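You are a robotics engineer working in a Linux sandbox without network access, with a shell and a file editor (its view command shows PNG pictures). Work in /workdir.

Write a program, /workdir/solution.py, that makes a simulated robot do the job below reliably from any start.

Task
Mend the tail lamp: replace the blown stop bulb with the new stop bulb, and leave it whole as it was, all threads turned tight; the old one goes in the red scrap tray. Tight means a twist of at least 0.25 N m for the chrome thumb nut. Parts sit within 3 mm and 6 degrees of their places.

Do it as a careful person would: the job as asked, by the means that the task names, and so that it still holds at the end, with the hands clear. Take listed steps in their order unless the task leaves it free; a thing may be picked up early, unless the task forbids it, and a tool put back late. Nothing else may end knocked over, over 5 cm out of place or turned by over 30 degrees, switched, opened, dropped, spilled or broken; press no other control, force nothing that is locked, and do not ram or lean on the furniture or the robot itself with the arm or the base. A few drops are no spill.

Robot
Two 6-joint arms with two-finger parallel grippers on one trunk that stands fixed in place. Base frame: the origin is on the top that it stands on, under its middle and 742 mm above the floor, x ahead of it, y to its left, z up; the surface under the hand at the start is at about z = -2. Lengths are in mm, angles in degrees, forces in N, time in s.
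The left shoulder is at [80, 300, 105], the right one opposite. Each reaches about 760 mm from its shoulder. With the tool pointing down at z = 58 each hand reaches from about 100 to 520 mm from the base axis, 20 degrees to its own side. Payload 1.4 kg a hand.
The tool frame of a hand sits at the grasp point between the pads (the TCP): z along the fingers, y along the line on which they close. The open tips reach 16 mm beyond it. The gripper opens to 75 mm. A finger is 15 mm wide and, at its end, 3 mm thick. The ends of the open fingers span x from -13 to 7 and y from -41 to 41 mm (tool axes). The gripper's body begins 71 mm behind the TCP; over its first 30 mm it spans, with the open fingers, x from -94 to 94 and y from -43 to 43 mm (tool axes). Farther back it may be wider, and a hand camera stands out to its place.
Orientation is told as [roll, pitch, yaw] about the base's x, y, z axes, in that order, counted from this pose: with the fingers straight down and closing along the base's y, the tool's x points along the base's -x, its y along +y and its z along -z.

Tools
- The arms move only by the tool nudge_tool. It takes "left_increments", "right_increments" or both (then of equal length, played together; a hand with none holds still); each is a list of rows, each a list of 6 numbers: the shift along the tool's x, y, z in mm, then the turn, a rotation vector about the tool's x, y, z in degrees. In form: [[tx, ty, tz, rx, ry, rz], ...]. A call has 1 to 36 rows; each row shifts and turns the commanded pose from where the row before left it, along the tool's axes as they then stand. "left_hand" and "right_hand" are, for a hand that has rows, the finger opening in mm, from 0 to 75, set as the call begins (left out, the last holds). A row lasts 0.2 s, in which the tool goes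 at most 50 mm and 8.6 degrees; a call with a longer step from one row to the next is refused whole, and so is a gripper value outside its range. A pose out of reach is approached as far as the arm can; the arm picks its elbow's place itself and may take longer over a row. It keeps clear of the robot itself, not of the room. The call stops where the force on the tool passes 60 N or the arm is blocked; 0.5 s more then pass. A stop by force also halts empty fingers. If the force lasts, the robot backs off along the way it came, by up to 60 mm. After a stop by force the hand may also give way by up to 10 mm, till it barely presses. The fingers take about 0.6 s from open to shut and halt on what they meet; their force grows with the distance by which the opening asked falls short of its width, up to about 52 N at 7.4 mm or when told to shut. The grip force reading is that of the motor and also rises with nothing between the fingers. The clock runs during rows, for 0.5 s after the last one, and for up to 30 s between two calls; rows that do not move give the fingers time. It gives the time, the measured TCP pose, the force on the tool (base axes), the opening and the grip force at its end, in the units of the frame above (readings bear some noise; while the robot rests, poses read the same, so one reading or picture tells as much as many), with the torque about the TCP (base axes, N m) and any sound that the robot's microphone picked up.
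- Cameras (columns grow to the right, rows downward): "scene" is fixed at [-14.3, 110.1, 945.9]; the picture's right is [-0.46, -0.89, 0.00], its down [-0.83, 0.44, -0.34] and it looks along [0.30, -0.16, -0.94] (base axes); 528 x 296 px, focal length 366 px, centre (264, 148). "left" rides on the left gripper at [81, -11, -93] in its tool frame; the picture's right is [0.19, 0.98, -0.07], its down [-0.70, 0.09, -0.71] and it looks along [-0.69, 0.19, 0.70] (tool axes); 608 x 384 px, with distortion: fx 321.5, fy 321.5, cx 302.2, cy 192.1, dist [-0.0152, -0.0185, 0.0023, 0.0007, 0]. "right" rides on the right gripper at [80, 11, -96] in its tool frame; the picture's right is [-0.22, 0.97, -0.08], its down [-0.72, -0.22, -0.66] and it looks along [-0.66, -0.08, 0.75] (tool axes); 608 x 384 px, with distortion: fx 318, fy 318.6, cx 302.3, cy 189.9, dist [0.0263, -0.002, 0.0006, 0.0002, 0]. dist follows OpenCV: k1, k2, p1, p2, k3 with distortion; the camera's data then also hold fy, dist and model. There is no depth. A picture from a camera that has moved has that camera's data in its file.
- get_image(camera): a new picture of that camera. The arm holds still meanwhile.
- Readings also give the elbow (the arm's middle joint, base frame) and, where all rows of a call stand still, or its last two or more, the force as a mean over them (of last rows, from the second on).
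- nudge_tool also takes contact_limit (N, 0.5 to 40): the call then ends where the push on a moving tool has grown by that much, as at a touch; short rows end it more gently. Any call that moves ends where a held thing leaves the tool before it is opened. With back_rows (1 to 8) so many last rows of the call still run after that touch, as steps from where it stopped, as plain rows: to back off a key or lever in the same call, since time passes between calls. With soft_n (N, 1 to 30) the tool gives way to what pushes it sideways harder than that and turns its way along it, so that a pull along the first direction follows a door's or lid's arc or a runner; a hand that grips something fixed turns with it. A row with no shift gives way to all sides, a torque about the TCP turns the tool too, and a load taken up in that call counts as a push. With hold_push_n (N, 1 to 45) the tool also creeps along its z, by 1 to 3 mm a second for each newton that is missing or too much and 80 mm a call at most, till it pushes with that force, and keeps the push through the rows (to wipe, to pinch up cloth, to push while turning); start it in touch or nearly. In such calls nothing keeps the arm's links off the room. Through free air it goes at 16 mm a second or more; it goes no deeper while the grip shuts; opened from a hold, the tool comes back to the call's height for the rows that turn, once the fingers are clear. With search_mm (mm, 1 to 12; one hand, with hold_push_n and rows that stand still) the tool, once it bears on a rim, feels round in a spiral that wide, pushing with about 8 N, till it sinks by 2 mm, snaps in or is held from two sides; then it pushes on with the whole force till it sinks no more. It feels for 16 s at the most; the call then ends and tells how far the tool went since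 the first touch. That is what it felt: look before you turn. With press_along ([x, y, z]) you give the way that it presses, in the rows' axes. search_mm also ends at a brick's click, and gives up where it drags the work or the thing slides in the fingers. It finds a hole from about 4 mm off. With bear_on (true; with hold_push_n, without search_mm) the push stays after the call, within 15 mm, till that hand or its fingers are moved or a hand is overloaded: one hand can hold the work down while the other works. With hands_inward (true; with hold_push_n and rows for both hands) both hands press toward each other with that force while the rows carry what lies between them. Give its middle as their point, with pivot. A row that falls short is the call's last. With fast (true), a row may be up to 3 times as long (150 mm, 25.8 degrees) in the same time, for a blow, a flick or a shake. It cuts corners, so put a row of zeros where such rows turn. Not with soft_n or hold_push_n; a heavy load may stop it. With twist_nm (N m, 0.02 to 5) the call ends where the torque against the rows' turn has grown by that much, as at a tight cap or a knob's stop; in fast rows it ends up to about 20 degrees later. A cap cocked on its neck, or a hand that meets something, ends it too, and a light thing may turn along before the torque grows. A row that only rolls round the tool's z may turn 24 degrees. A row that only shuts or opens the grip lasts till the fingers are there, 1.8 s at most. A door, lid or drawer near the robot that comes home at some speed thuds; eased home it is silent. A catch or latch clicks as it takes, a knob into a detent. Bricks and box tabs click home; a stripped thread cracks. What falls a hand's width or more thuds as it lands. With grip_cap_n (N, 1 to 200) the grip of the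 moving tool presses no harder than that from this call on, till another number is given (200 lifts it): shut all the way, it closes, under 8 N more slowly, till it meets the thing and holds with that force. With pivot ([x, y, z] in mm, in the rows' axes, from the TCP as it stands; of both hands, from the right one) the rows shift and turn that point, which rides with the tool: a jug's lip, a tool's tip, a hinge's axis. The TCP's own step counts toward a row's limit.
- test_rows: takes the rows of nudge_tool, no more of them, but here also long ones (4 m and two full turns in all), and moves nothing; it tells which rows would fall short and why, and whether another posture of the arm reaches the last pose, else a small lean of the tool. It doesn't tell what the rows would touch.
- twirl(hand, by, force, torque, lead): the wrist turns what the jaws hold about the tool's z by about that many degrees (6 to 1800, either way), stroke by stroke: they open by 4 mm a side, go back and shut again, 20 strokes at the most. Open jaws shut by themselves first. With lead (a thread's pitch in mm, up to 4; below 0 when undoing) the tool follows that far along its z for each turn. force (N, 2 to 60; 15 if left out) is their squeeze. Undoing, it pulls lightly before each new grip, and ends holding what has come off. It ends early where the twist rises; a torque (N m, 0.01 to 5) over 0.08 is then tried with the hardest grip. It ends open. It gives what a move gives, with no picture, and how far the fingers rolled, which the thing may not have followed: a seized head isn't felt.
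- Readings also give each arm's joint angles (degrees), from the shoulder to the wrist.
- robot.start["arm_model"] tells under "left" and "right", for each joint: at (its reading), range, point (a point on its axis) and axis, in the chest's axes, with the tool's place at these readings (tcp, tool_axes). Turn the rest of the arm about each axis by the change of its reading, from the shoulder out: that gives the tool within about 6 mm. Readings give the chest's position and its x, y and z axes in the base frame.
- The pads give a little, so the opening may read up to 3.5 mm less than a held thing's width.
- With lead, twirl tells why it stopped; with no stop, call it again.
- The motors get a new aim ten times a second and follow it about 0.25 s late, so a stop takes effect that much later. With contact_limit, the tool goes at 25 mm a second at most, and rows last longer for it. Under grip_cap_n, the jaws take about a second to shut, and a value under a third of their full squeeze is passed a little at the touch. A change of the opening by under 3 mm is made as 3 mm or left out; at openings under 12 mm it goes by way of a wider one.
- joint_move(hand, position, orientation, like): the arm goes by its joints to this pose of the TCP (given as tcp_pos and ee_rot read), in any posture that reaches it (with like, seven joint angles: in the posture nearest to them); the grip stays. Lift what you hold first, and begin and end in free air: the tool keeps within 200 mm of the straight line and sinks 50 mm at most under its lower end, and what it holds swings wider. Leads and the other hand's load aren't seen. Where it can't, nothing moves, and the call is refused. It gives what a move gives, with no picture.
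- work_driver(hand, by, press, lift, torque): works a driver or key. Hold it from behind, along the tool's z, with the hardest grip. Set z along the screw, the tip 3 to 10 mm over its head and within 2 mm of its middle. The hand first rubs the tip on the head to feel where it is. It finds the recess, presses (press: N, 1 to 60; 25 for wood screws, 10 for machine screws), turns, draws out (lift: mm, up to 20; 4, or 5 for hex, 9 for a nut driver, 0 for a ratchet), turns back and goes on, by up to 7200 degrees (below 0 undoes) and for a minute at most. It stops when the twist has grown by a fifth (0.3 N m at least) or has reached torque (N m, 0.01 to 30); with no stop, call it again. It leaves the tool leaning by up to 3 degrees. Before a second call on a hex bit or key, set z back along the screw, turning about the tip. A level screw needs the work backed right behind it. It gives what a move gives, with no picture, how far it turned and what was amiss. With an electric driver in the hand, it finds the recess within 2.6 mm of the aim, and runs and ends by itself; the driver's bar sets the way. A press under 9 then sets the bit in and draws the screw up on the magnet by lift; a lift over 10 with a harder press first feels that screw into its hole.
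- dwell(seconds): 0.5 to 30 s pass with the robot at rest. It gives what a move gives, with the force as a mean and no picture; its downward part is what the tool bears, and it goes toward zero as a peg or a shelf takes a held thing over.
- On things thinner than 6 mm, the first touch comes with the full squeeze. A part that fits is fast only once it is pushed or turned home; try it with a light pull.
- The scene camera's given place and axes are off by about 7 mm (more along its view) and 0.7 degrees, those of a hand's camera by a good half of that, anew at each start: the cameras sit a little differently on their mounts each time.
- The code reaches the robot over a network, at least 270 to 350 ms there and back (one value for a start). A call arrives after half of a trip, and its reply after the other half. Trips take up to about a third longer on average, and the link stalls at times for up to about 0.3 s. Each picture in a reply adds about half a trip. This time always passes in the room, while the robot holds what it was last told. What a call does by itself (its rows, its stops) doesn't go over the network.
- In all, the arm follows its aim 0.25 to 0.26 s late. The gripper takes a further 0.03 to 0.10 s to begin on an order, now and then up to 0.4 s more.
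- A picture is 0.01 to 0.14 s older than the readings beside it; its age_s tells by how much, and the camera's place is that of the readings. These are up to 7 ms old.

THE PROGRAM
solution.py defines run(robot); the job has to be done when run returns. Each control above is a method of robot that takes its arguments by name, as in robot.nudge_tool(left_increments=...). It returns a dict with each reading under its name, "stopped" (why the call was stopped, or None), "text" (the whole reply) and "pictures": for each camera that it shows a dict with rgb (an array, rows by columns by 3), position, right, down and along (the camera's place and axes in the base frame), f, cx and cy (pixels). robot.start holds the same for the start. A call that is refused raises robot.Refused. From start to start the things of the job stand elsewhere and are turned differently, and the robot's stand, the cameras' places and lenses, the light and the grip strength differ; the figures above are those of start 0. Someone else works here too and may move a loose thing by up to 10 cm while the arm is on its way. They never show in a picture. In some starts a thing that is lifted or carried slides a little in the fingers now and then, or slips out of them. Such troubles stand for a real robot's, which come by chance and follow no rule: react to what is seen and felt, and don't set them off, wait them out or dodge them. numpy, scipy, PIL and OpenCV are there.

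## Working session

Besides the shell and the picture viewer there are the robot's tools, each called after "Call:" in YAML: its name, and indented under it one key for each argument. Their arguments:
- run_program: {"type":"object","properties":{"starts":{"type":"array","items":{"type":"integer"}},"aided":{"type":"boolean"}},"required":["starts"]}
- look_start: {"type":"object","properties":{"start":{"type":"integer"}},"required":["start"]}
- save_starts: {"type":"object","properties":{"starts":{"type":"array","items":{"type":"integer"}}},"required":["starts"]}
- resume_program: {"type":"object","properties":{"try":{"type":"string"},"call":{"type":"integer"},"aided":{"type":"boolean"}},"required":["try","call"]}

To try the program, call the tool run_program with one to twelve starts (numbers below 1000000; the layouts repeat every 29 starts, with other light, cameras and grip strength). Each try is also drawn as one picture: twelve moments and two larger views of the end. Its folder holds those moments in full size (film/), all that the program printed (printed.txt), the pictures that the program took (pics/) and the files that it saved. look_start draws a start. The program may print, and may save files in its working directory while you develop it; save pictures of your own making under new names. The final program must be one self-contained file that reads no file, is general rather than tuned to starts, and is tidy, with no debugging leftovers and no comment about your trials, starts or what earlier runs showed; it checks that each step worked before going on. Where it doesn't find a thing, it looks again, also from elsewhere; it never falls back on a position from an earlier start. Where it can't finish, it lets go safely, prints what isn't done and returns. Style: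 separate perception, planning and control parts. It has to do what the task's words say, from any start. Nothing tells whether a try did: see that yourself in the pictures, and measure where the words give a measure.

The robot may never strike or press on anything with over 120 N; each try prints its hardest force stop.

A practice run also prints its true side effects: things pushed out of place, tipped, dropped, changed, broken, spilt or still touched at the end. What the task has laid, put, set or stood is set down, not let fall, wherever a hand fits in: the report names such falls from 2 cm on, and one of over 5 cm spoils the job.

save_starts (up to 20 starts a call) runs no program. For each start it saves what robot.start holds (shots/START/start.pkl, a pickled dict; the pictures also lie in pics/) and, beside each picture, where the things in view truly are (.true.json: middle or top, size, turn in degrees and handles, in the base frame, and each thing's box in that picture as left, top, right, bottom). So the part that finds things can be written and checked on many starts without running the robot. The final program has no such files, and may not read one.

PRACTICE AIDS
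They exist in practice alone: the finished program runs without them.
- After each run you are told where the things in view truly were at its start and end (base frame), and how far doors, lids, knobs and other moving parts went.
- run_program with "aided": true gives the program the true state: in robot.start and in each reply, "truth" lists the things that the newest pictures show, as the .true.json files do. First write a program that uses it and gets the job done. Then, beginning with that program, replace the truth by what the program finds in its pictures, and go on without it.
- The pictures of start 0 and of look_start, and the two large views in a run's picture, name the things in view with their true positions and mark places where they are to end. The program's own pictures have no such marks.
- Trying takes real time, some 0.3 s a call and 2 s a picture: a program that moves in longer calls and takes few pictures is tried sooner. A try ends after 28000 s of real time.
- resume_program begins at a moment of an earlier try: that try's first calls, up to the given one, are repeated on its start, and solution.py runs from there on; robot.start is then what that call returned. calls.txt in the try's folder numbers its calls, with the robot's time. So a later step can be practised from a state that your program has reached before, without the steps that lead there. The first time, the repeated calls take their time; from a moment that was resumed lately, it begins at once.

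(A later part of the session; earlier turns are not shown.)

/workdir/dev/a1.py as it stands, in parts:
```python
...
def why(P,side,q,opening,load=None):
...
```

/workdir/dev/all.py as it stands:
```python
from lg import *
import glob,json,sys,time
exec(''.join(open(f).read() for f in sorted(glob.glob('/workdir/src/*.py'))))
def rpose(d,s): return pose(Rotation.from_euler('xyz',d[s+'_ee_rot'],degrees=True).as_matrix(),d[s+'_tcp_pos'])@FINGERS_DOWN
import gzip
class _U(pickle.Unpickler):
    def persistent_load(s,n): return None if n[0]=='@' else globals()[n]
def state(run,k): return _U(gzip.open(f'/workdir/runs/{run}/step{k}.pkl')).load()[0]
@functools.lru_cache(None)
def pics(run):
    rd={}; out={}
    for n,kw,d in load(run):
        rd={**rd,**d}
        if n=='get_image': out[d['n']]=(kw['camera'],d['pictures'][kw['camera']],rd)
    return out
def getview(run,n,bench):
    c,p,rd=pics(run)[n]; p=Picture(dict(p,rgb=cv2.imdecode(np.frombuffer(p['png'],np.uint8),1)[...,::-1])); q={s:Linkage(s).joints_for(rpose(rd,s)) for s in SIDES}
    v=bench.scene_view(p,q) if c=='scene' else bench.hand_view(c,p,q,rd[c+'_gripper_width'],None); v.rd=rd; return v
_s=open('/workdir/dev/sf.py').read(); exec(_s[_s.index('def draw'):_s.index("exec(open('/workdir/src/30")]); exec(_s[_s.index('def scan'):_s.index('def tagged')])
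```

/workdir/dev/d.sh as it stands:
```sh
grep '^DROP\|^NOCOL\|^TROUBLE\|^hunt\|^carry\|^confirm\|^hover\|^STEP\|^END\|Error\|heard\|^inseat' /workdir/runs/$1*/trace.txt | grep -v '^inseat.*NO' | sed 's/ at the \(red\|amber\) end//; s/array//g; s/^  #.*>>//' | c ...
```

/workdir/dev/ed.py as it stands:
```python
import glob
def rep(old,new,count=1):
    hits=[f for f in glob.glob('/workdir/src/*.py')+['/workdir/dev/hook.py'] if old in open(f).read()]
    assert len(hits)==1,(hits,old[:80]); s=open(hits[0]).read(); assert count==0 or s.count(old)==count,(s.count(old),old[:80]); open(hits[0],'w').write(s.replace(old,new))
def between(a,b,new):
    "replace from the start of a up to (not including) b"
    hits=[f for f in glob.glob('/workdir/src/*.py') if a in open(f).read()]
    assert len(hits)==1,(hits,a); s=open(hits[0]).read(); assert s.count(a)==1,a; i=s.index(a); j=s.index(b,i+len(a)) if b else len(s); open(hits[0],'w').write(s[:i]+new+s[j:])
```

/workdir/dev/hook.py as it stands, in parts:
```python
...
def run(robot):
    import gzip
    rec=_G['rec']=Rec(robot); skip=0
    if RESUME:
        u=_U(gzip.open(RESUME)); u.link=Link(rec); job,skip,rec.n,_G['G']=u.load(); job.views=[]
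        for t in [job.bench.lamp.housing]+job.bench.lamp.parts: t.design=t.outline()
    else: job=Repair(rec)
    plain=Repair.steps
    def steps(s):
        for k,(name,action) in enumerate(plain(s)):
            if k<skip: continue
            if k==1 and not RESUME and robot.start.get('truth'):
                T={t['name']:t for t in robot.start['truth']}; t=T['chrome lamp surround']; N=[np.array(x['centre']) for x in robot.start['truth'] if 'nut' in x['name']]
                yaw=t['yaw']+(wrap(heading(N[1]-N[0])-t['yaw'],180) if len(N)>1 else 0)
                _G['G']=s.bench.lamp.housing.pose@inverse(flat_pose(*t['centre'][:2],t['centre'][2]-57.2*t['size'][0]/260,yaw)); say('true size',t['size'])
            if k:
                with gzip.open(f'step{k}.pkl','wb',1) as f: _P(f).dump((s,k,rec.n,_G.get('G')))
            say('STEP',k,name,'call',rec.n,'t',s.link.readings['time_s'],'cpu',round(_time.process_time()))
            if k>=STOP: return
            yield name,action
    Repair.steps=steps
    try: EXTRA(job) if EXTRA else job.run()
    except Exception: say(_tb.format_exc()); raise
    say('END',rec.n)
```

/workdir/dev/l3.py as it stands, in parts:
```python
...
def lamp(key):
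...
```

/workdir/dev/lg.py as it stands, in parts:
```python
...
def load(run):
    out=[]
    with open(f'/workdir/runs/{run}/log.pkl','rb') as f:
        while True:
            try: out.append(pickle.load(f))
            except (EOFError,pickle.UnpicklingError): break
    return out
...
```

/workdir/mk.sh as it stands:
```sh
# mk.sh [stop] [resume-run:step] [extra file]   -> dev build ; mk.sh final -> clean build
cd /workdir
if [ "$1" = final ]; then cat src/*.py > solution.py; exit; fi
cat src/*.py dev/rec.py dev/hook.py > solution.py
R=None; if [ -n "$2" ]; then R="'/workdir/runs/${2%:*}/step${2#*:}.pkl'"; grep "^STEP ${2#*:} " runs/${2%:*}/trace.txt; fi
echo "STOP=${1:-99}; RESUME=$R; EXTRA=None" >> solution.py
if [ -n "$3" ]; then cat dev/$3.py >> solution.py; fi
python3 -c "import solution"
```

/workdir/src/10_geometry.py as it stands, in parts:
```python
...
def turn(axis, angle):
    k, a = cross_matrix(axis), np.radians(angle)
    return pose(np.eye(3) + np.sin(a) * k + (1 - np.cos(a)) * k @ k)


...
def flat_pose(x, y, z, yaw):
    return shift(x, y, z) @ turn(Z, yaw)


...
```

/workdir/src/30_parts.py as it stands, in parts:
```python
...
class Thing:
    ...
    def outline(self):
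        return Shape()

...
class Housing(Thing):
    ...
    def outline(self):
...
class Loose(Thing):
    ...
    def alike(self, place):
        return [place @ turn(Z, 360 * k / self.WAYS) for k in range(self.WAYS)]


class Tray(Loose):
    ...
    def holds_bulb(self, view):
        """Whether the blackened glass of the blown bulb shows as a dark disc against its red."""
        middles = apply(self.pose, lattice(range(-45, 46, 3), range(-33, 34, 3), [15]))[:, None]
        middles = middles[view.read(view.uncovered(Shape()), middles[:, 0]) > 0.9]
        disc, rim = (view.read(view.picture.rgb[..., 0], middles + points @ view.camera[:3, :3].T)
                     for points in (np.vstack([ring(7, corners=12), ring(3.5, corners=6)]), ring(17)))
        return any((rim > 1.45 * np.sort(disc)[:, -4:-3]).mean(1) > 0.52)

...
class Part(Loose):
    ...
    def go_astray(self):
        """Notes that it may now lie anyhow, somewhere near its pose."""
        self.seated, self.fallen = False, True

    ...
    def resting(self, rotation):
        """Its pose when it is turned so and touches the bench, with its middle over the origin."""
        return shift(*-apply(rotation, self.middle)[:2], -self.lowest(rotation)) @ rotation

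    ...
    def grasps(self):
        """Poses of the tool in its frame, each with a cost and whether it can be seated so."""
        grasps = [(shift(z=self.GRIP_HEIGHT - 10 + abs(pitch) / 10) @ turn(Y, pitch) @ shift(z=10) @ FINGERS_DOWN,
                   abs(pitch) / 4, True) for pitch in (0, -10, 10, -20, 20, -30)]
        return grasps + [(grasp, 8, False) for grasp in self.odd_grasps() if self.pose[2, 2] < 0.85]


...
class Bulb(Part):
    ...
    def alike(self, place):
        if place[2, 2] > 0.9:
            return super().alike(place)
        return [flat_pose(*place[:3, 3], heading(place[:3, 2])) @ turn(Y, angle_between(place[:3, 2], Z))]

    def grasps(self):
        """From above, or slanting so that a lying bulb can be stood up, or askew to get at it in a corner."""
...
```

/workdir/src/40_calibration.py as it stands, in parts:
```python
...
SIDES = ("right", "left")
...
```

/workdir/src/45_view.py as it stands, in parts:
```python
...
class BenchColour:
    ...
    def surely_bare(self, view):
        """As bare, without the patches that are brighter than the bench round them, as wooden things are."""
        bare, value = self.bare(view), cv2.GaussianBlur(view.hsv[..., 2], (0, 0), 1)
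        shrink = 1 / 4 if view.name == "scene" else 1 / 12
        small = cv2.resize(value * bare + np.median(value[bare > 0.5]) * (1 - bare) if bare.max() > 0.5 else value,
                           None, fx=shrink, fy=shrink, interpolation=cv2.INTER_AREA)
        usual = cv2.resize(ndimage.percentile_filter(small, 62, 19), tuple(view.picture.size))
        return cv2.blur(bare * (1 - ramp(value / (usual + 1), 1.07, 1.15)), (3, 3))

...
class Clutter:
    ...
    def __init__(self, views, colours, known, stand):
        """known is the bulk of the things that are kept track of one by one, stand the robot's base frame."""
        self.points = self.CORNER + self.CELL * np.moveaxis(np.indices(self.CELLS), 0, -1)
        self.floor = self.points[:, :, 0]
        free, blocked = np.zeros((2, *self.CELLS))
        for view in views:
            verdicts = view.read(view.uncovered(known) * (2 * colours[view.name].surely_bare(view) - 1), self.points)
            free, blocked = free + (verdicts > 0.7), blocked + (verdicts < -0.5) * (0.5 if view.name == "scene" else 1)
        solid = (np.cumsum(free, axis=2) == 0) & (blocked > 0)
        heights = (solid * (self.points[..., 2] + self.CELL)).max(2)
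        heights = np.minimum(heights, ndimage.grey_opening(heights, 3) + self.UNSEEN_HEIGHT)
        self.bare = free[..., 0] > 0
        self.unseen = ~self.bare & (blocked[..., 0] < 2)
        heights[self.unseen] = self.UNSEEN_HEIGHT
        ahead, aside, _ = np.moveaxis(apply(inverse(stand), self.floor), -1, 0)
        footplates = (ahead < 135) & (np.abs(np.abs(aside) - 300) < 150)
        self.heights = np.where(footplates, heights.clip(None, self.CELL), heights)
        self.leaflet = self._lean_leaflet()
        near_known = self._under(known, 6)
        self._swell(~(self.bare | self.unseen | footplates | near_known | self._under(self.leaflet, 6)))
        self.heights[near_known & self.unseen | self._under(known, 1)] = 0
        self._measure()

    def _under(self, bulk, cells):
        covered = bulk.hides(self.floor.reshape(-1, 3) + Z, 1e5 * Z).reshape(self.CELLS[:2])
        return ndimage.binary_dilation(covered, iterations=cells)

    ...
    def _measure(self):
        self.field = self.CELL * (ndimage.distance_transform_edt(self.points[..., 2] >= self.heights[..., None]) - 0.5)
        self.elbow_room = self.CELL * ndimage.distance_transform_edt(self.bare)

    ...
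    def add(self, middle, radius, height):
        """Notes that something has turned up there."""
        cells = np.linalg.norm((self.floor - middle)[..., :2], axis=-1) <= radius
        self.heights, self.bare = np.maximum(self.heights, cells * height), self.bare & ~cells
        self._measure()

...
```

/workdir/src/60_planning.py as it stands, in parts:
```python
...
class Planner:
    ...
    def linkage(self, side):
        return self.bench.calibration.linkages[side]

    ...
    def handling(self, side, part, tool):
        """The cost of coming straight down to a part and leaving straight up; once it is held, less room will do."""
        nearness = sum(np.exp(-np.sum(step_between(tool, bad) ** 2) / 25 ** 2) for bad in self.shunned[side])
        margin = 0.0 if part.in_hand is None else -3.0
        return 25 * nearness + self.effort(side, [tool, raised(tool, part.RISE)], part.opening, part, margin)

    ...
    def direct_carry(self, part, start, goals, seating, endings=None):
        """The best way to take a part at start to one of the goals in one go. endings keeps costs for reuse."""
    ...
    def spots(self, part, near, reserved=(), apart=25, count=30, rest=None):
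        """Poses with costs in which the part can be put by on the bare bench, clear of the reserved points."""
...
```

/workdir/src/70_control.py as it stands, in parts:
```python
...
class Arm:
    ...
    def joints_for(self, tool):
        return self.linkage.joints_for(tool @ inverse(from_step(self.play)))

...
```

View /workdir/dev/m.png

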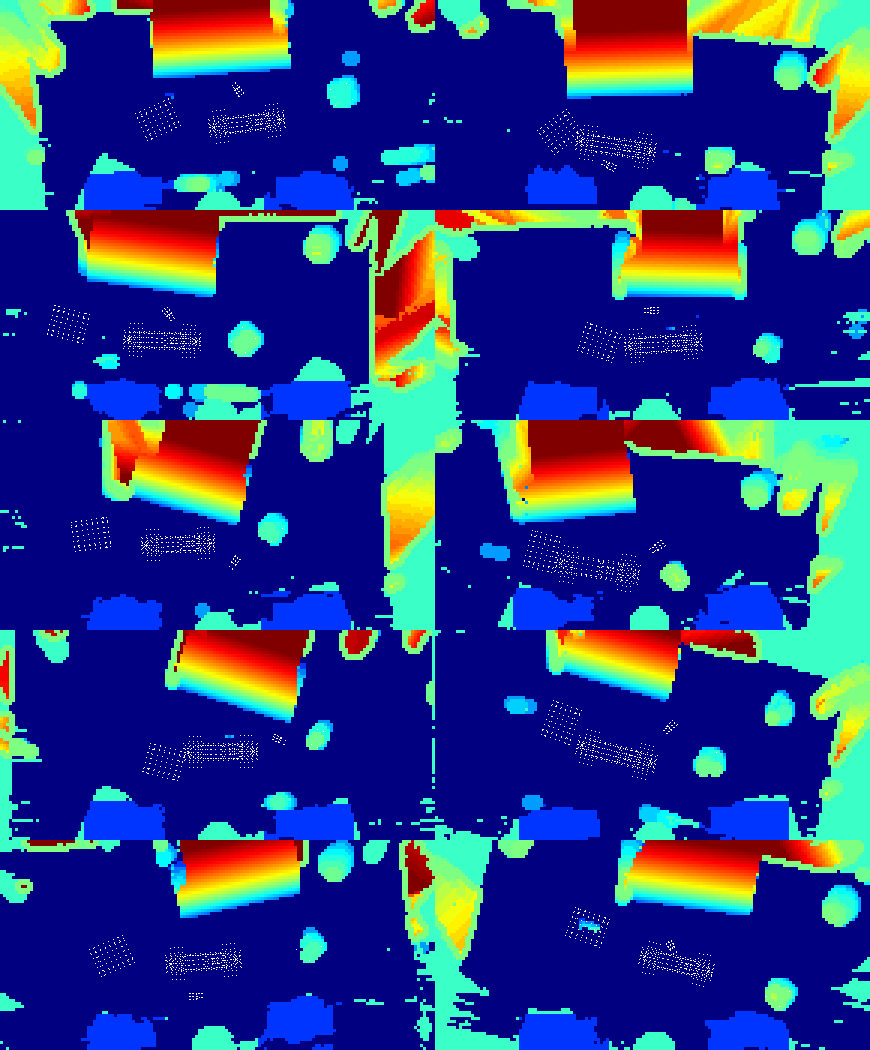

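```bash
cd /workdir && cat > /tmp/e.py <<'E'
import sys; sys.path.insert(0,'/workdir/dev')
from ed import *
rep("1.07, 1.15","1.13, 1.2")
rep("self.floor.reshape(-1, 3) + Z, 1e5","self.floor.reshape(-1, 3) - 20 * Z, 1e5")
E
python3 /tmp/e.py; python3 dev/h6.py '02[02]'; python3 - <<'E'
import json,glob
S=set()
for f in glob.glob('/workdir/shots/*/pics/*.true.json'):
    d=json.load(open(f)); d=d if isinstance(d,list) else d.get('things',d)
    for t in d:
        if t.get('centre',[999])[0]<180: S.add((t['name'][:8],*map(int,t['centre'][:2])))
print(sorted(s for s in S if 'chrome' not in s[0] and 'ta' not in s[0]))
E
```

```text
020_start116 0 [-5. -5. -5. -5. -5. -5. -5. -5.] room 0.0
020_start117 0 [-1. -1. -5. -5.  1.  3. -5. -5.] room 6.0
020_start118 0 [-5. -5. -5. -5. -5. -5. -5. -5.] room 0.0
020_start120 0 [ 6.  6. -5. -5.  3.  3. -5. -5.] room 11.0
022_start121 0 [-5. -5. -3. -3. -5. -5. -5. -5.] room 2.0
022_start122 90 [-5. -5. -5. -5. -5. -5. -5. -5.] room 0.0
022_start123 90 [-5.  1. -5. -1. -5.  1. -5. -5.] room 0.0
022_start124 0 [-5. -5. -4. -4. -5. -5. -5. -5.] room 1.0
022_start125 0 [-5. -5. 13. 13. -5. -5. -5. -5.] room 18.0
022_start126 0 [-3. -3. -5. -5. -5. -5. -5. -5.] room 2.0
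[('new stop', 87, 2), ('new stop', 128, -55), ('new stop', 138, 142), ('new stop', 139, 143), ('new stop', 148, -183), ('new stop', 170, 33), ('new stop', 170, 34), ('new stop', 174, -156), ('primer a', 102, -633), ('red scra', 109, 138), ('red scra', 148, 510), ('red scra', 175, 143), ('spares b', 98, -141), ('spares b', 151, -220), ('spares b', 157, -88), ('spares b', 174, -387)]
```

View /workdir/dev/m.png

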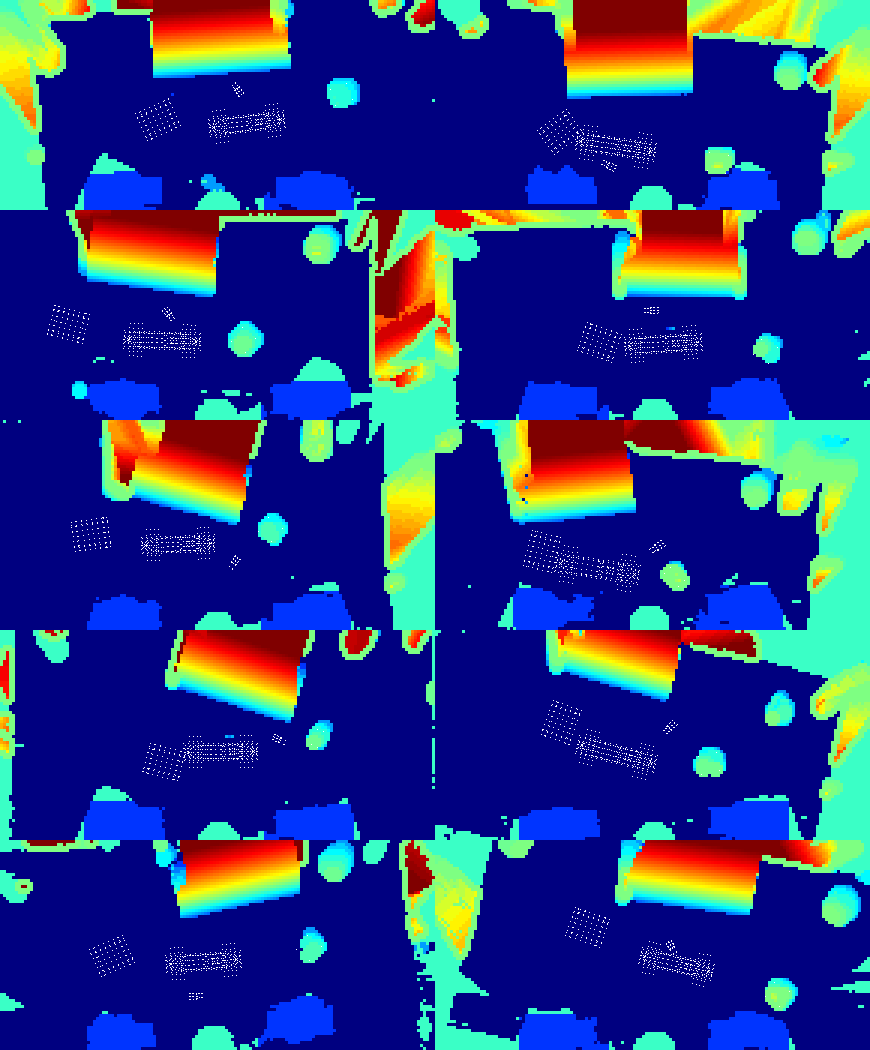

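```bash
cd /workdir && cat > /tmp/e.py <<'E'
import sys; sys.path.insert(0,'/workdir/dev')
from ed import *
rep("(ahead < 135) & (np.abs(np.abs(aside) - 300) < 150)","(ahead < 125) & (np.abs(np.abs(aside) - 295) < 135)")
rep("t.design=t.outline()\n","""t.design=t.outline()
        C=job.bench.clutter
        if not hasattr(C,'unseen'):
            C.floor=C.points[:,:,0]; C.unseen=(C.heights==60)&(C.floor[...,0]<200); m=(C.floor[...,0]<130)&(abs(abs(C.floor[...,1])-295)<135); C.heights[m]=C.heights[m].clip(0,10); C._measure()
""")
E
python3 /tmp/e.py; sh mk.sh 99 020_start120:4 x6
```

```text
STEP 4 take off the red lens call 208 t 674.9 cpu 94
```

Call:
resume_program:
  try: "020_start120"
  call: 208
  aided: true

```text
start 120: the program crashed; ended at 1265 s after 118 calls; force stops 0; side effects: none; picture: runs/026_start120/film.png
truly, at the start (base frame, mm): amber tail lens middle [242.0, 6.0, 64.0], turned -86.0 degrees; red tail lens middle [247.0, -72.0, 64.0], turned -86.0 degrees; chrome lamp surround middle [245.0, -33.0, 53.0], turned -86.0 degrees; new stop bulb middle [357.0, 6.0, 7.0], turned 90.0 degrees; chrome thumb nut middle [237.0, 80.0, 66.0], turned -154.0 degrees; chrome thumb nut middle [252.0, -147.0, 64.0], turned -86.0 degrees; red scrap tray inside top [251.0, 179.0, 0.0], turned -109.0 degrees; red scrap tray middle [251.0, 179.0, 9.0], turned -109.0 degrees; tail lamp leaflet middle [497.0, -83.0, 122.0], turned -90.0 degrees; insulating tape roll middle [595.0, -515.0, 6.0], turned -85.0 degrees; bearing grease tub middle [553.0, 624.0, 37.0], turned -78.0 degrees; primer aerosol middle [578.0, -627.0, 88.0], turned -94.0 degrees
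truly, at the end (base frame, mm): amber tail lens middle [242.0, 6.0, 64.0], turned -86.0 degrees; red tail lens middle [354.0, -13.0, 15.0], turned 167.0 degrees; chrome lamp surround middle [280.0, -313.0, 17.0], turned -117.0 degrees; new stop bulb middle [367.0, 36.0, 7.0], turned 30.0 degrees; chrome thumb nut middle [126.0, 104.0, 3.0], turned -95.0 degrees; chrome thumb nut middle [158.0, -55.0, 3.0], turned -59.0 degrees; blown stop bulb middle [247.0, -72.0, 51.0], turned -86.0 degrees; red scrap tray inside top [251.0, 179.0, 0.0], turned -109.0 degrees; tail lamp leaflet middle [497.0, -83.0, 122.0], turned -90.0 degrees; red scrap tray middle [251.0, 179.0, 9.0], turned -109.0 degrees; spares block middle [223.0, -373.0, 8.0], turned -118.0 degrees
Traceback (most recent call last):
  File "solution.py", line 2478, in run
    try: EXTRA(job) if EXTRA else job.run()
         ~~~~~^^^^^
  File "solution.py", line 2496, in EXTRA
    _tests(j,l.lens,(((1,1,0),2),((8,9,10),15),((0,-27,10),30)))
    ~~~~~~^^^^^^^^^^^^^^^^^^^^^^^^^^^^^^^^^^^^^^^^^^^^^^^^^^^^^^
  File "solution.py", line 2493, in _tests
    j.attempt(go)
    ~~~~~~~~~^^^^
  File "solution.py", line 2351, in attempt
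    return action()
  File "solution.py", line 2492, in go
    arm=j.fetch(n,goals,True); j.hover(arm,[(p@turn(Z,yaw),0.) for p in n.alike(n.seat@shift(*off))]); _drop(j,arm)
  File "solution.py", line 2105, in fetch
    carry = self.planner.carry(part, goals, seating)
  File "solution.py", line 2410, in g
    t=_time.process_time(); r=f(*a,**k); _G['dt']=_time.process_time()-t
                              ~^^^^^^^^
  File "solution.py", line 1547, in carry
    raise Trouble(f"the {part.name} can't be reached")
<run_path>.Trouble: the red lens can't be reached
```

```bash
cd /workdir && sh dev/d.sh 026 140 | grep -v 'm0.00 score' | sed 's/red lens/L/; s/blown bulb/B/' | head -90
```

```text
DROPTEST L (1, 1, 0) 2
carry L right 4.5 direct [248.7 -77.2  75.3] tilt 0.0 yaw 93.4 0.0 s
hover L [249.8 -78.1  49.3] tilt 0.0 yaw 95.4 q [ 57.  12.  93.  73.  90. -40.]
TROUBLE 223 the L slipped out of the fingers
DROPTEST L (8, 9, 10) 15
hunt L [226, 228, 230] [248.7 -97.8  49.8] tilt 1.9 yaw 95.9  ERR [0.3 0.2 0.9] ttilt 0 93 s; truth [(([249., -98.,  68.]), 0)]
carry L right 4.7 direct [249.5 -97.6  75.8] tilt 1.9 yaw 95.9 0.0 s
confirm L 232 m0.64/131 score 0.0 [250.1 -97.8  49.1] tilt 0.8 yaw 95.7 [ 1.4  0.  -0.8]  ERR [1.4 0.2 0.1] ttilt 0
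hover L [258.2 -84.6  59.3] tilt 0.0 yaw 108.4 q [ 55.  10.  93.  76.  90. -55.]
TROUBLE 247 the L slipped out of the fingers
DROPTEST L (0, -27, 10) 30
hunt L [250, 252, 255] None  91 s; truth [(([355., -19.,  19.]), 180)]
confirm L 257 m0.31 score 0 NO 
confirm L 259 m0.31 score 0 NO 
confirm L 287 m0.29 score 0 NO 
confirm L 291 m0.54 score 0.19 [357.5 -21.1  41.5] tilt 179.7 yaw 166.8  ERR [ 2.1 -2.6  4.4] ttilt 180
confirm L 293 m0.47 score 0.13 [406.4 -18.9  26.4] tilt 97.1 yaw -89.8  ERR [32.5 -0.4  5.6] ttilt 180
confirm L 295 m0.45 score 0.11 [356.5 -17.6  39.2] tilt 179.5 yaw 167.1  ERR [1.1 1.1 2.1] ttilt 180
confirm L 298 m0.54 score 0.09 [357.1 -19.6  36.5] tilt 179.4 yaw -13.2  ERR [ 1.6 -1.3 -0.7] ttilt 180
confirm L 301 m0.47 score 0.09 [356.2 -18.3  37.6] tilt 179.6 yaw -12.8  ERR [0.6 0.1 0.4] ttilt 180
TROUBLE 301 the L can't be reached
confirm L 304 m0.52 score 0.26 [355.6 -18.6  39.6] tilt 179.3 yaw 167.4  ERR [ 0.1 -0.2  2.5] ttilt 180
confirm L 306 m0.24 score 0 NO 
confirm L 308 m0.58 score 0.44 [355.9 -19.1  38.5] tilt 179.4 yaw -12.3  ERR [ 0.4 -0.4  1.4] ttilt 180
TROUBLE 308 the L can't be reached
confirm L 310 m0.53 score 0.28 [355.4 -18.6  39.6] tilt 179.5 yaw 167.3  ERR [-0.1 -0.2  2.5] ttilt 180
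confirm L 312 m0.24 score 0 NO 
confirm L 314 m0.52 score 0.34 [355.8 -19.1  38.6] tilt 179.5 yaw -12.2  ERR [ 0.3 -0.4  1.5] ttilt 180
TROUBLE 314 the L can't be reached
confirm L 316 m0.55 score 0.31 [355.3 -18.6  39.6] tilt 179.5 yaw 167.3  ERR [-0.2 -0.3  2.5] ttilt 180
confirm L 318 m0.22 score 0 NO 
confirm L 320 m0.57 score 0.38 [355.9 -19.2  38.4] tilt 179.6 yaw 167.5  ERR [ 0.4 -0.5  1.3] ttilt 180
TROUBLE 320 the L can't be reached
confirm L 322 m0.52 score 0.21 [355.4 -18.6  39.5] tilt 179.4 yaw -12.7  ERR [-0.1 -0.3  2.4] ttilt 180
confirm L 324 m0.23 score 0 NO 
confirm L 326 m0.51 score 0.43 [355.6 -19.2  38.6] tilt 179.5 yaw 167.8  ERR [ 0.1 -0.5  1.5] ttilt 180
TROUBLE 326 the L can't be reached
```

```bash
cd /workdir && grep "^confirm surround" runs/022_start125/trace.txt | cut -c1-110; grep "^confirm surround\|^carry surround" runs/020_start120/trace.txt | cut -c1-140; cat > dev/h4.py <<'E'
from a1 import *
j=state('020_start120',4); P=j.planner; b=j.bench; n=b.lamp.lens; n.go_astray(); b.clutter.floor=b.clutter.points[:,:,0]
goals=[(p,0.) for p in n.alike(n.seat)]
place=flat_pose(355.6,-19,38.8,167.5)@turn(X,180); n.pose=place; G=n.grasps()
for g,own,s in G[6:]:
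  for a in n.alike(place):
    t=a@g
    if t[2,2]<-.8:
      for side in SIDES[:1]:
        n.pose=place; h=P.handling(side,n,t); n.pose=None
        lk=P.linkage(side); q=lk.joints_for(t); print(side,round(h,1),q,why(P,side,q,65)[:3])
n.pose=place; b.lamp.new_bulb.pose=None
for tilt in (0,45,90,105,135,180):
    sp=P.spots(n,n.seat,rest=n.resting(turn(Y,tilt))); print(tilt,len(sp),P.direct_carry(n,place,sp,False)[:2])
E
python3 dev/h4.py
```

```text
confirm surround 189 m0.85/325 score 0.76 [ 301.8 -159.6    1. ] tilt 0.1 yaw -11.2 [1.8 0.4 1. ]  ERR [-1.1 -
confirm surround 345 m0.76 score 0.87 [ 3.024e+02 -1.600e+02 -1.000e-01] tilt 0.3 yaw 168.8  ERR [-0.5 -0.8 -0
confirm surround 347 m0.36/311 score 0.0 NO [ 3.024e+02 -1.600e+02 -1.000e-01] tilt 0.3 yaw -11.2  
confirm surround 349 m0.77 score 0.83 [ 218.5 -126.9    0.4] tilt 0.1 yaw -12.0  ERR [-1.1 -0.3  0.3] ttilt 0
confirm surround 351 m0.75 score 0.78 [ 219.3 -127.3    0.3] tilt 0.4 yaw 168.3  ERR [-0.3 -0.7  0.2] ttilt 0
confirm surround 353 m0.85/325 score 0.75 [ 219.  -126.4    0.4] tilt 0.4 yaw -12.0 [-0.3  0.8  0.1]  ERR [-0.
carry surround right 12.1 direct [246.4 -37.8  69.9] tilt 0.0 yaw 93.4 2.9 s
carry surround right 12.1 direct [246.4 -37.8  69.9] tilt 0.0 yaw 93.4 2.0 s
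carry surround right 12.2 direct [246.4 -37.8  69.9] tilt 0.0 yaw 93.4 2.4 s
confirm surround 208 m0.53/302 score 0.65 [ 283.9 -320.4    4.2] tilt 0.2 yaw 64.8 [ 3.9 -0.4  4.2]  ERR [  4.3  -2.3 -11.8] ttilt 8
confirm surround 366 m0.53/414 score 0.69 [ 292.2 -323.4    3.5] tilt 0.5 yaw 66.8 [-2.3  4.1  3.5]  ERR [ 12.6  -5.3 -12.6] ttilt 8
carry surround right 4.0 direct [ 292.3 -323.3   21. ] tilt 0.5 yaw 66.8 0.0 s
confirm surround 368 m0.50/330 score 0.53 [ 282.4 -321.7    7.2] tilt 0.4 yaw 64.4 [-9.8  1.8  3.7]  ERR [ 2.8 -3.6 -8.9] ttilt 8
right inf [ 51.7  24.1  98.4  42.4 117.8  59.9] ('amber lens', np.float64(-21.4), array([  86.,   17., -108.,   16.]))
right inf [  39.5   47.    62.1   90.    68.  -133.5] ('clutter', np.float64(-20.0), array([  86.,   17., -108.,   16.]))
right inf [ 45.7  30.1  87.4  53.5 103.8  56.2] ('new bulb', np.float64(-1.7), array([ 7. , 32.5, 16. ,  0. ]))
right inf [  44.7   35.8   78.4   73.3   78.4 -125. ] ('new bulb', np.float64(1.0), array([ -4. , -32.5,  16. ,   0. ]))
right inf [40.3 39.  74.3 65.9 91.2 51.7] ('new bulb', np.float64(-0.0), array([ 7. , 32.5, 16. ,  0. ]))
right inf [  50.6   28.3   91.2   59.6   90.9 -118.1] ('new bulb', np.float64(-0.1), array([ -4. , -32.5,  16. ,   0. ]))
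right inf [36.  50.9 57.9 80.7 80.2 46.2] ('clutter', np.float64(-5.6), array([-72.,  21., -93.,  22.]))
right inf [  56.8   24.2  101.4   47.8  104.9 -112.5] ('amber lens', np.float64(-12.2), array([-94.,  21., -56.,   0.]))
right inf [ 32.6  68.2  32.5 101.   70.8  39.6] ('clutter', np.float64(-26.0), array([-72., -21., -93.,  22.]))
right inf [  62.7   23.7  109.2   37.3  119.7 -108.1] ('amber lens', np.float64(-33.4), array([-72., -21., -93.,  22.]))
0 720 (inf, None)
45 720 (inf, None)
90 720 (inf, None)
105 720 (inf, None)
135 720 (np.float64(22.2071601724739), 'left')
180 720 (np.float64(19.67883814503993), 'right')
```

```bash
cd /workdir && wc src/* && cat mk.sh && cat src/60_planning*
```

```text
   110    367   2785 src/10_geometry.py
   290   1763  14826 src/20_shape.py
   390   2410  18380 src/30_parts.py
   156    986   8187 src/40_calibration.py
   271   1737  15092 src/45_view.py
   148    877   8116 src/50_bench.py
   246   1724  13473 src/60_planning.py
   217   1080   9866 src/70_control.py
   340   1720  16015 src/75_worker.py
   199    809   8816 src/80_job.py
  2367  13473 115556 total
# mk.sh [stop] [resume-run:step] [extra file]   -> dev build ; mk.sh final -> clean build
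cd /workdir
if [ "$1" = final ]; then cat src/*.py > solution.py; exit; fi
cat src/*.py dev/rec.py dev/hook.py > solution.py
R=None; if [ -n "$2" ]; then R="'/workdir/runs/${2%:*}/step${2#*:}.pkl'"; grep "^STEP ${2#*:} " runs/${2%:*}/trace.txt; fi
echo "STOP=${1:-99}; RESUME=$R; EXTRA=None" >> solution.py
if [ -n "$3" ]; then cat dev/$3.py >> solution.py; fi
python3 -c "import solution"
# ======================================================================
# Planning
# ======================================================================

REST = np.array([-55.0, -15, 106, 86, 90, 0])

# How a part is to be taken: by which arm, from which of its alike poses, with which grasp, and where to.
Carry = namedtuple("Carry", "cost side start grasp goals")


class Trouble(Exception):
    """A step did not work, or no way to do it was found."""


class NoWay(Trouble):
    """A hand can't get to where it should."""


@functools.lru_cache(maxsize=None)
def hand_balls(side, opening):
    """Balls (x, y, z, radius) that cover a hand and its camera, in the tool's axes."""
    balls = [(x, y, z, 22) for x, y, z in lattice((-72, -44, -14), (-21, 21), (-93, -125))]
    balls += [(-44, 0, -166, 36), (30, 0, -100, 14), (58, 0, -103, 15), (86, 17 if side == "right" else -17, -108, 16)]
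    balls += [(*point, 0) for point in lattice((-94, -74), np.linspace(-42, 42, 5), [-56])]
    for z, back, thick in ((16, -4, 3), (2, -15, 5), (-13, -29, 7), (-35, -55, 16), (-46, -80, 21), (-56, -96, 24)):
        across = np.outer([1, -1], [opening / 2, opening / 2 + thick]).ravel()
        balls += [(*point, 0) for point in lattice(np.linspace(7, back, 2 + (7 - back) // 16), across, [z])]
    return np.array(balls)


class Stroke:
    """The arc through which one hand turns a nut, anticlockwise as yaws rise."""

    def __init__(self, nut, side, grasp, yaws):
        self.nut, self.side, self.grasp, self.yaws = nut, side, grasp, yaws

    def tool(self, yaw, height):
        return raised(self.nut.seat, height) @ turn(Z, yaw) @ self.grasp


class Planner:
    """Chooses postures, routes, grasps and places for one arm, while the other is at REST."""

    def __init__(self, bench):
        self.bench, self.shunned = bench, {side: [] for side in SIDES}

    def linkage(self, side):
        return self.bench.calibration.linkages[side]

    def gaps(self, side, q, opening, load=None, ignore=None):
        """How far each piece of the hand and of its load is from the nearest obstacle."""
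        balls = hand_balls(side, round(opening))
        if load:
            balls = np.vstack([balls, np.pad(apply(load.in_hand, load.cloud()), ((0, 0), (0, 1)))])
        points = apply(self.linkage(side).tool_pose(q), balls[:, :3])
        idle = self.linkage(SIDES[side == "right"])
        rods = self.linkage(side).rods(q)[:2] + self.bench.mast() + [(a, b, r + 20) for a, b, r in idle.rods(REST)]
        gaps = [points[:, 2] + 4, self.bench.clutter.distance(points) + 1]
        gaps += [distance_to_rod(points, *r) - 3 for r in rods]
        gaps += [thing.distance(points) for thing in self.bench.things(but=ignore)]
        return np.min(gaps, axis=0) - balls[:, 3]

    def effort(self, side, tools, opening, ignore=None, margin=0.0):
        """The cost of holding the tool at each of these poses; infinite if that can't be done."""
        postures = [self.linkage(side).joints_for(tool) for tool in tools]
        leeway = min(min(self.linkage(side).leeway(q), 98 - q[0], (q[2] - 24) / 3) for q in postures)
        if leeway < 2.5:
            return np.inf
        cost, comfort = 30 / leeway, 12 + np.linalg.norm(hand_balls(side, round(opening))[:, :3], axis=1) / 10
        for q in postures:
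            gaps = self.gaps(side, q, opening, ignore=ignore) - margin
            if gaps.min() < 0:
                return np.inf
            cost += 1.5 * np.linalg.norm(((comfort - gaps).clip(0) / 14) ** 2)
        return cost

    def handling(self, side, part, tool):
        """The cost of coming straight down to a part and leaving straight up; once it is held, less room will do."""
        nearness = sum(np.exp(-np.sum(step_between(tool, bad) ** 2) / 25 ** 2) for bad in self.shunned[side])
        margin = 0.0 if part.in_hand is None else -3.0
        return 25 * nearness + self.effort(side, [tool, raised(tool, part.RISE)], part.opening, part, margin)

    def lifted(self, side, q, height):
        """The posture with the fingers that much higher, pointing outward as far as the wrist needs."""
        linkage = self.linkage(side)
        tool = raised(linkage.tool_pose(q), height)
        across = unit(np.cross(tool[:3, 3] - linkage.foot[:3, 3], Z))
        postures = (linkage.joints_for(pose(turn(across, pitch)[:3, :3] @ tool[:3, :3], tool[:3, 3]))
                    for pitch in range(0, 50, 5))
        return next((p for p in postures if linkage.leeway(p) > 1), q)

    def route(self, side, start, goal, opening, load):
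        """Postures to pass, the goal last."""
        def drawn_in(q, roll):
            return np.r_[q[0], 0, 80, 80, 90, roll]

        def cost(route):
            length, closest = 0, []
            for a, b in zip([start] + route, route):
                span = np.linalg.norm((b - a) * [6, 6, 5, 3, 2.5, 1.8])
                length += span + 30
                closest += [self.gaps(side, q, opening, load).min() for q in np.linspace(a, b, 2 + int(span / 14))]
            closest = np.array(closest)
            if closest.min() < min(3, closest[0] - 1.5, closest[-1] - 1.5):
                return np.inf
            return length + 3 * np.sum((16 - closest).clip(0) ** 2)

        routes = [[goal]]
        for height in (30, 65, 110):
            up, over = self.lifted(side, start, height), self.lifted(side, goal, height)
            routes += [[up, goal], [over, goal], [up, over, goal]]
        up, over = self.lifted(side, start, 40), self.lifted(side, goal, 40)
        routes += [[up, drawn_in(start, start[5]), drawn_in(goal, goal[5]), over, goal],
                   [drawn_in(start, start[5]), drawn_in(goal, goal[5]), goal]]
        best, least = None, np.inf
        for route in routes:
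            bound = np.linalg.norm(np.diff([start] + route, axis=0) * [6, 6, 5, 3, 2.5, 1.8], axis=1).sum()
            if bound + 30 * len(route) < least:
                best, least = min((best, least), (route, cost(route)), key=lambda choice: choice[1])
        if best is None:
            raise NoWay("the hand has no free way")
        return best

    def viewpoint(self, side, point, thing, yaw=0):
        """The cost and the tool's pose for a clear look at a point, from about that side."""
        outward = heading(point - self.linkage(side).foot[:3, 3])
        others = self.bench.bulk(but=thing)
        ways = itertools.product(range(-105, 106, 35), (-12, 8, 22, 36, 50), (65, 100, 150))
        choices = sorted((abs(turned - yaw) / 15 + abs(pitch - 8) / 8 + back / 25, turned, pitch, back + thing.STANDOFF)
                         for turned, pitch, back in ways)
        best = np.inf, None
        for cost, turned, pitch, back in choices:
            if cost >= best[0]:
                break
            tool = flat_pose(*point, outward) @ turn(Y, -pitch) @ turn(Z, turned) @ FINGERS_DOWN
            tool = tool @ shift(0.5 * back - 5, 0, -back)
            eye = apply(tool, self.bench.calibration.mounts[side][:3, 3])
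            cost += max(angle_between(eye - point, Z) - 35, 0) / 4
            cost += 30 * others.hides(point + ring(18, corners=8), eye).mean()
            cost += 2 * self.effort(side, [tool], 75, margin=12)
            if cost < best[0]:
                best = cost, tool
        return best

    def destination(self, side, part, grasp, goals, limit=np.inf):
        """The cost and the best of the goals, which are poses with costs, for a part held in that grasp."""
        best = np.inf, None
        for goal, cost in sorted(goals, key=lambda choice: choice[1]):
            if cost >= min(best[0], limit):
                break
            cost += self.handling(side, part, goal @ grasp)
            if cost < best[0]:
                best = cost, goal
        return best

    def direct_carry(self, part, start, goals, seating, endings=None):
        """The best way to take a part at start to one of the goals in one go. endings keeps costs for reuse."""
        best, endings = Carry(np.inf, None, None, None, goals), {} if endings is None else endings
        grasps = sorted((g for g in part.grasps() if g[2] or not seating), key=lambda g: g[1])
        for (number, (grasp, own, _)), side in itertools.product(enumerate(grasps), SIDES):
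            if own + endings.get((number, side), 0) >= best.cost:
                continue
            cost, place = self.destination(side, part, grasp, [(p, own) for p in part.alike(start)], best.cost)
            if cost < best.cost:
                if (number, side) not in endings:
                    endings[number, side] = self.destination(side, part, grasp, goals)[0]
                if cost + endings[number, side] < best.cost:
                    best = Carry(cost + endings[number, side], side, place, grasp, goals)
        return best

    def carry(self, part, goals, seating):
        """As direct_carry; where that fails, the goals are places from which it will work."""
        carry = self.direct_carry(part, part.pose, goals, seating)
        if carry.side is None:
            carry = self.direct_carry(part, part.pose, self.stopovers(part, goals, seating), False)
        for tilt in (0, 25, 45, 90, 105)[:5 if part.TUMBLES else 1]:
            if carry.side is None:
                rest = part.resting(turn(Y, tilt)) if tilt else None
                elsewhere = [spot for spot in self.spots(part, goals[0][0], rest=rest) if distance(spot[0], part.pose) > 60]
                carry = self.direct_carry(part, part.pose, elsewhere, False)
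        if carry.side is None:
            raise Trouble(f"the {part.name} can't be reached")
        return carry

    def stopovers(self, part, goals, seating):
        """Places on the bench from which the part can be taken to the goals, even if it rolls a little."""
        endings, spots = {}, []
        for spot, cost in self.spots(part, goals[0][0], apart=70, count=14):
            for way in (9, -9):
                if cost < np.inf:
                    rolled = spot @ shift(y=way) @ turn(spot[2, :3], way)
                    cost += self.direct_carry(part, rolled, goals, seating, endings).cost / 2
            spots.append((spot, cost))
        return [spot for spot in spots if spot[1] < np.inf]

    def spots(self, part, near, reserved=(), apart=25, count=30, rest=None):
        """Poses with costs in which the part can be put by on the bare bench, clear of the reserved points."""
        floor = self.bench.clutter.floor
        room = [self.bench.clutter.room(floor) - 5]
        room += [thing.distance(floor + 3 * Z) - thing.ELBOW_ROOM for thing in self.bench.things(but=part)]
        room += [distance_to_rod(floor, *r) - 35 for r in self.bench.mast()[:1] + [self.linkage(s).rods(REST)[0] for s in SIDES]]
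        room += [np.linalg.norm((floor - point)[..., :2], axis=2) - 10 for point in reserved]
        room = np.min(room, axis=0)
        middles = floor[(room > 20) & (floor[..., 0] > 95)]
        reach = np.min([np.linalg.norm((middles - self.linkage(s).foot[:3, 3])[:, :2], axis=1) for s in SIDES], axis=0)
        spots, lying = [], part.lying() if rest is None else rest
        for yaw in range(0, 360, 15 if part.WAYS == 2 else 30):
            rest = turn(Z, heading(part.seat[:3, 0]) + yaw) @ lying
            least = self.bench.clutter.look_up(room, middles[:, None] + apply(rest, part.cloud())).min(1)
            costs = (np.linalg.norm((middles - near[:3, 3])[:, :2], axis=1) / 40 + (40 - least).clip(0) ** 2 / 60
                     + (np.abs(reach - 290) - 80).clip(0) / 15 + np.where(least < 12, np.inf, 0))
            for _ in range(count):
                if costs.min(initial=np.inf) == np.inf:
                    break
                middle = middles[costs.argmin()]
                spots.append((shift(*middle) @ rest, costs.min()))
                costs[np.linalg.norm(middles - middle, axis=1) < apart] = np.inf
        return spots

    def spots_as_held(self, part, near):
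        """As spots, and at a higher cost also tilted, for a part that may lie askew in the fingers."""
        tilts = (0, 20, 45, 70, 90, 135, 180) if part.TUMBLES else (0, -20, -45, -60) if part.WAYS > 2 else (0, 8)
        return [(spot, cost + abs(tilt)) for tilt in tilts
                for spot, cost in self.spots(part, near, count=15, rest=part.resting(turn(Y, tilt) @ part.lying()))]

    @staticmethod
    def places_in(tray, part):
        """Poses with costs in which the part can be let go in the middle of the tray."""
        return [(flat_pose(*tray.pose[:2, 3], tray.FLOOR, yaw) @ shift(8) @ setting, cost)
                for setting, cost in part.settings() for yaw in range(0, 360, 20)]

    def stroke(self, nut):
        """The longest easy arc in which a hand can turn the nut."""
        best, least = None, np.inf
        for (grasp, own, _), side in itertools.product(nut.grasps(), SIDES):
            costs = np.tile([self.handling(side, nut, nut.seat @ turn(Z, yaw) @ grasp) for yaw in range(0, 360, 10)], 2)
            for first, count in itertools.product(range(36), range(3, 21)):
                cost = 3 * own + costs[first:first + count + 1].max() + 200 / count
                if cost < least:
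                    yaws = np.linspace(first, first + count, 2 + int(count / 0.72)) * 10
                    best, least = Stroke(nut, side, grasp, yaws), cost
        if best is None:
            raise Trouble(f"no hand can turn the {nut.name}")
        return best
```

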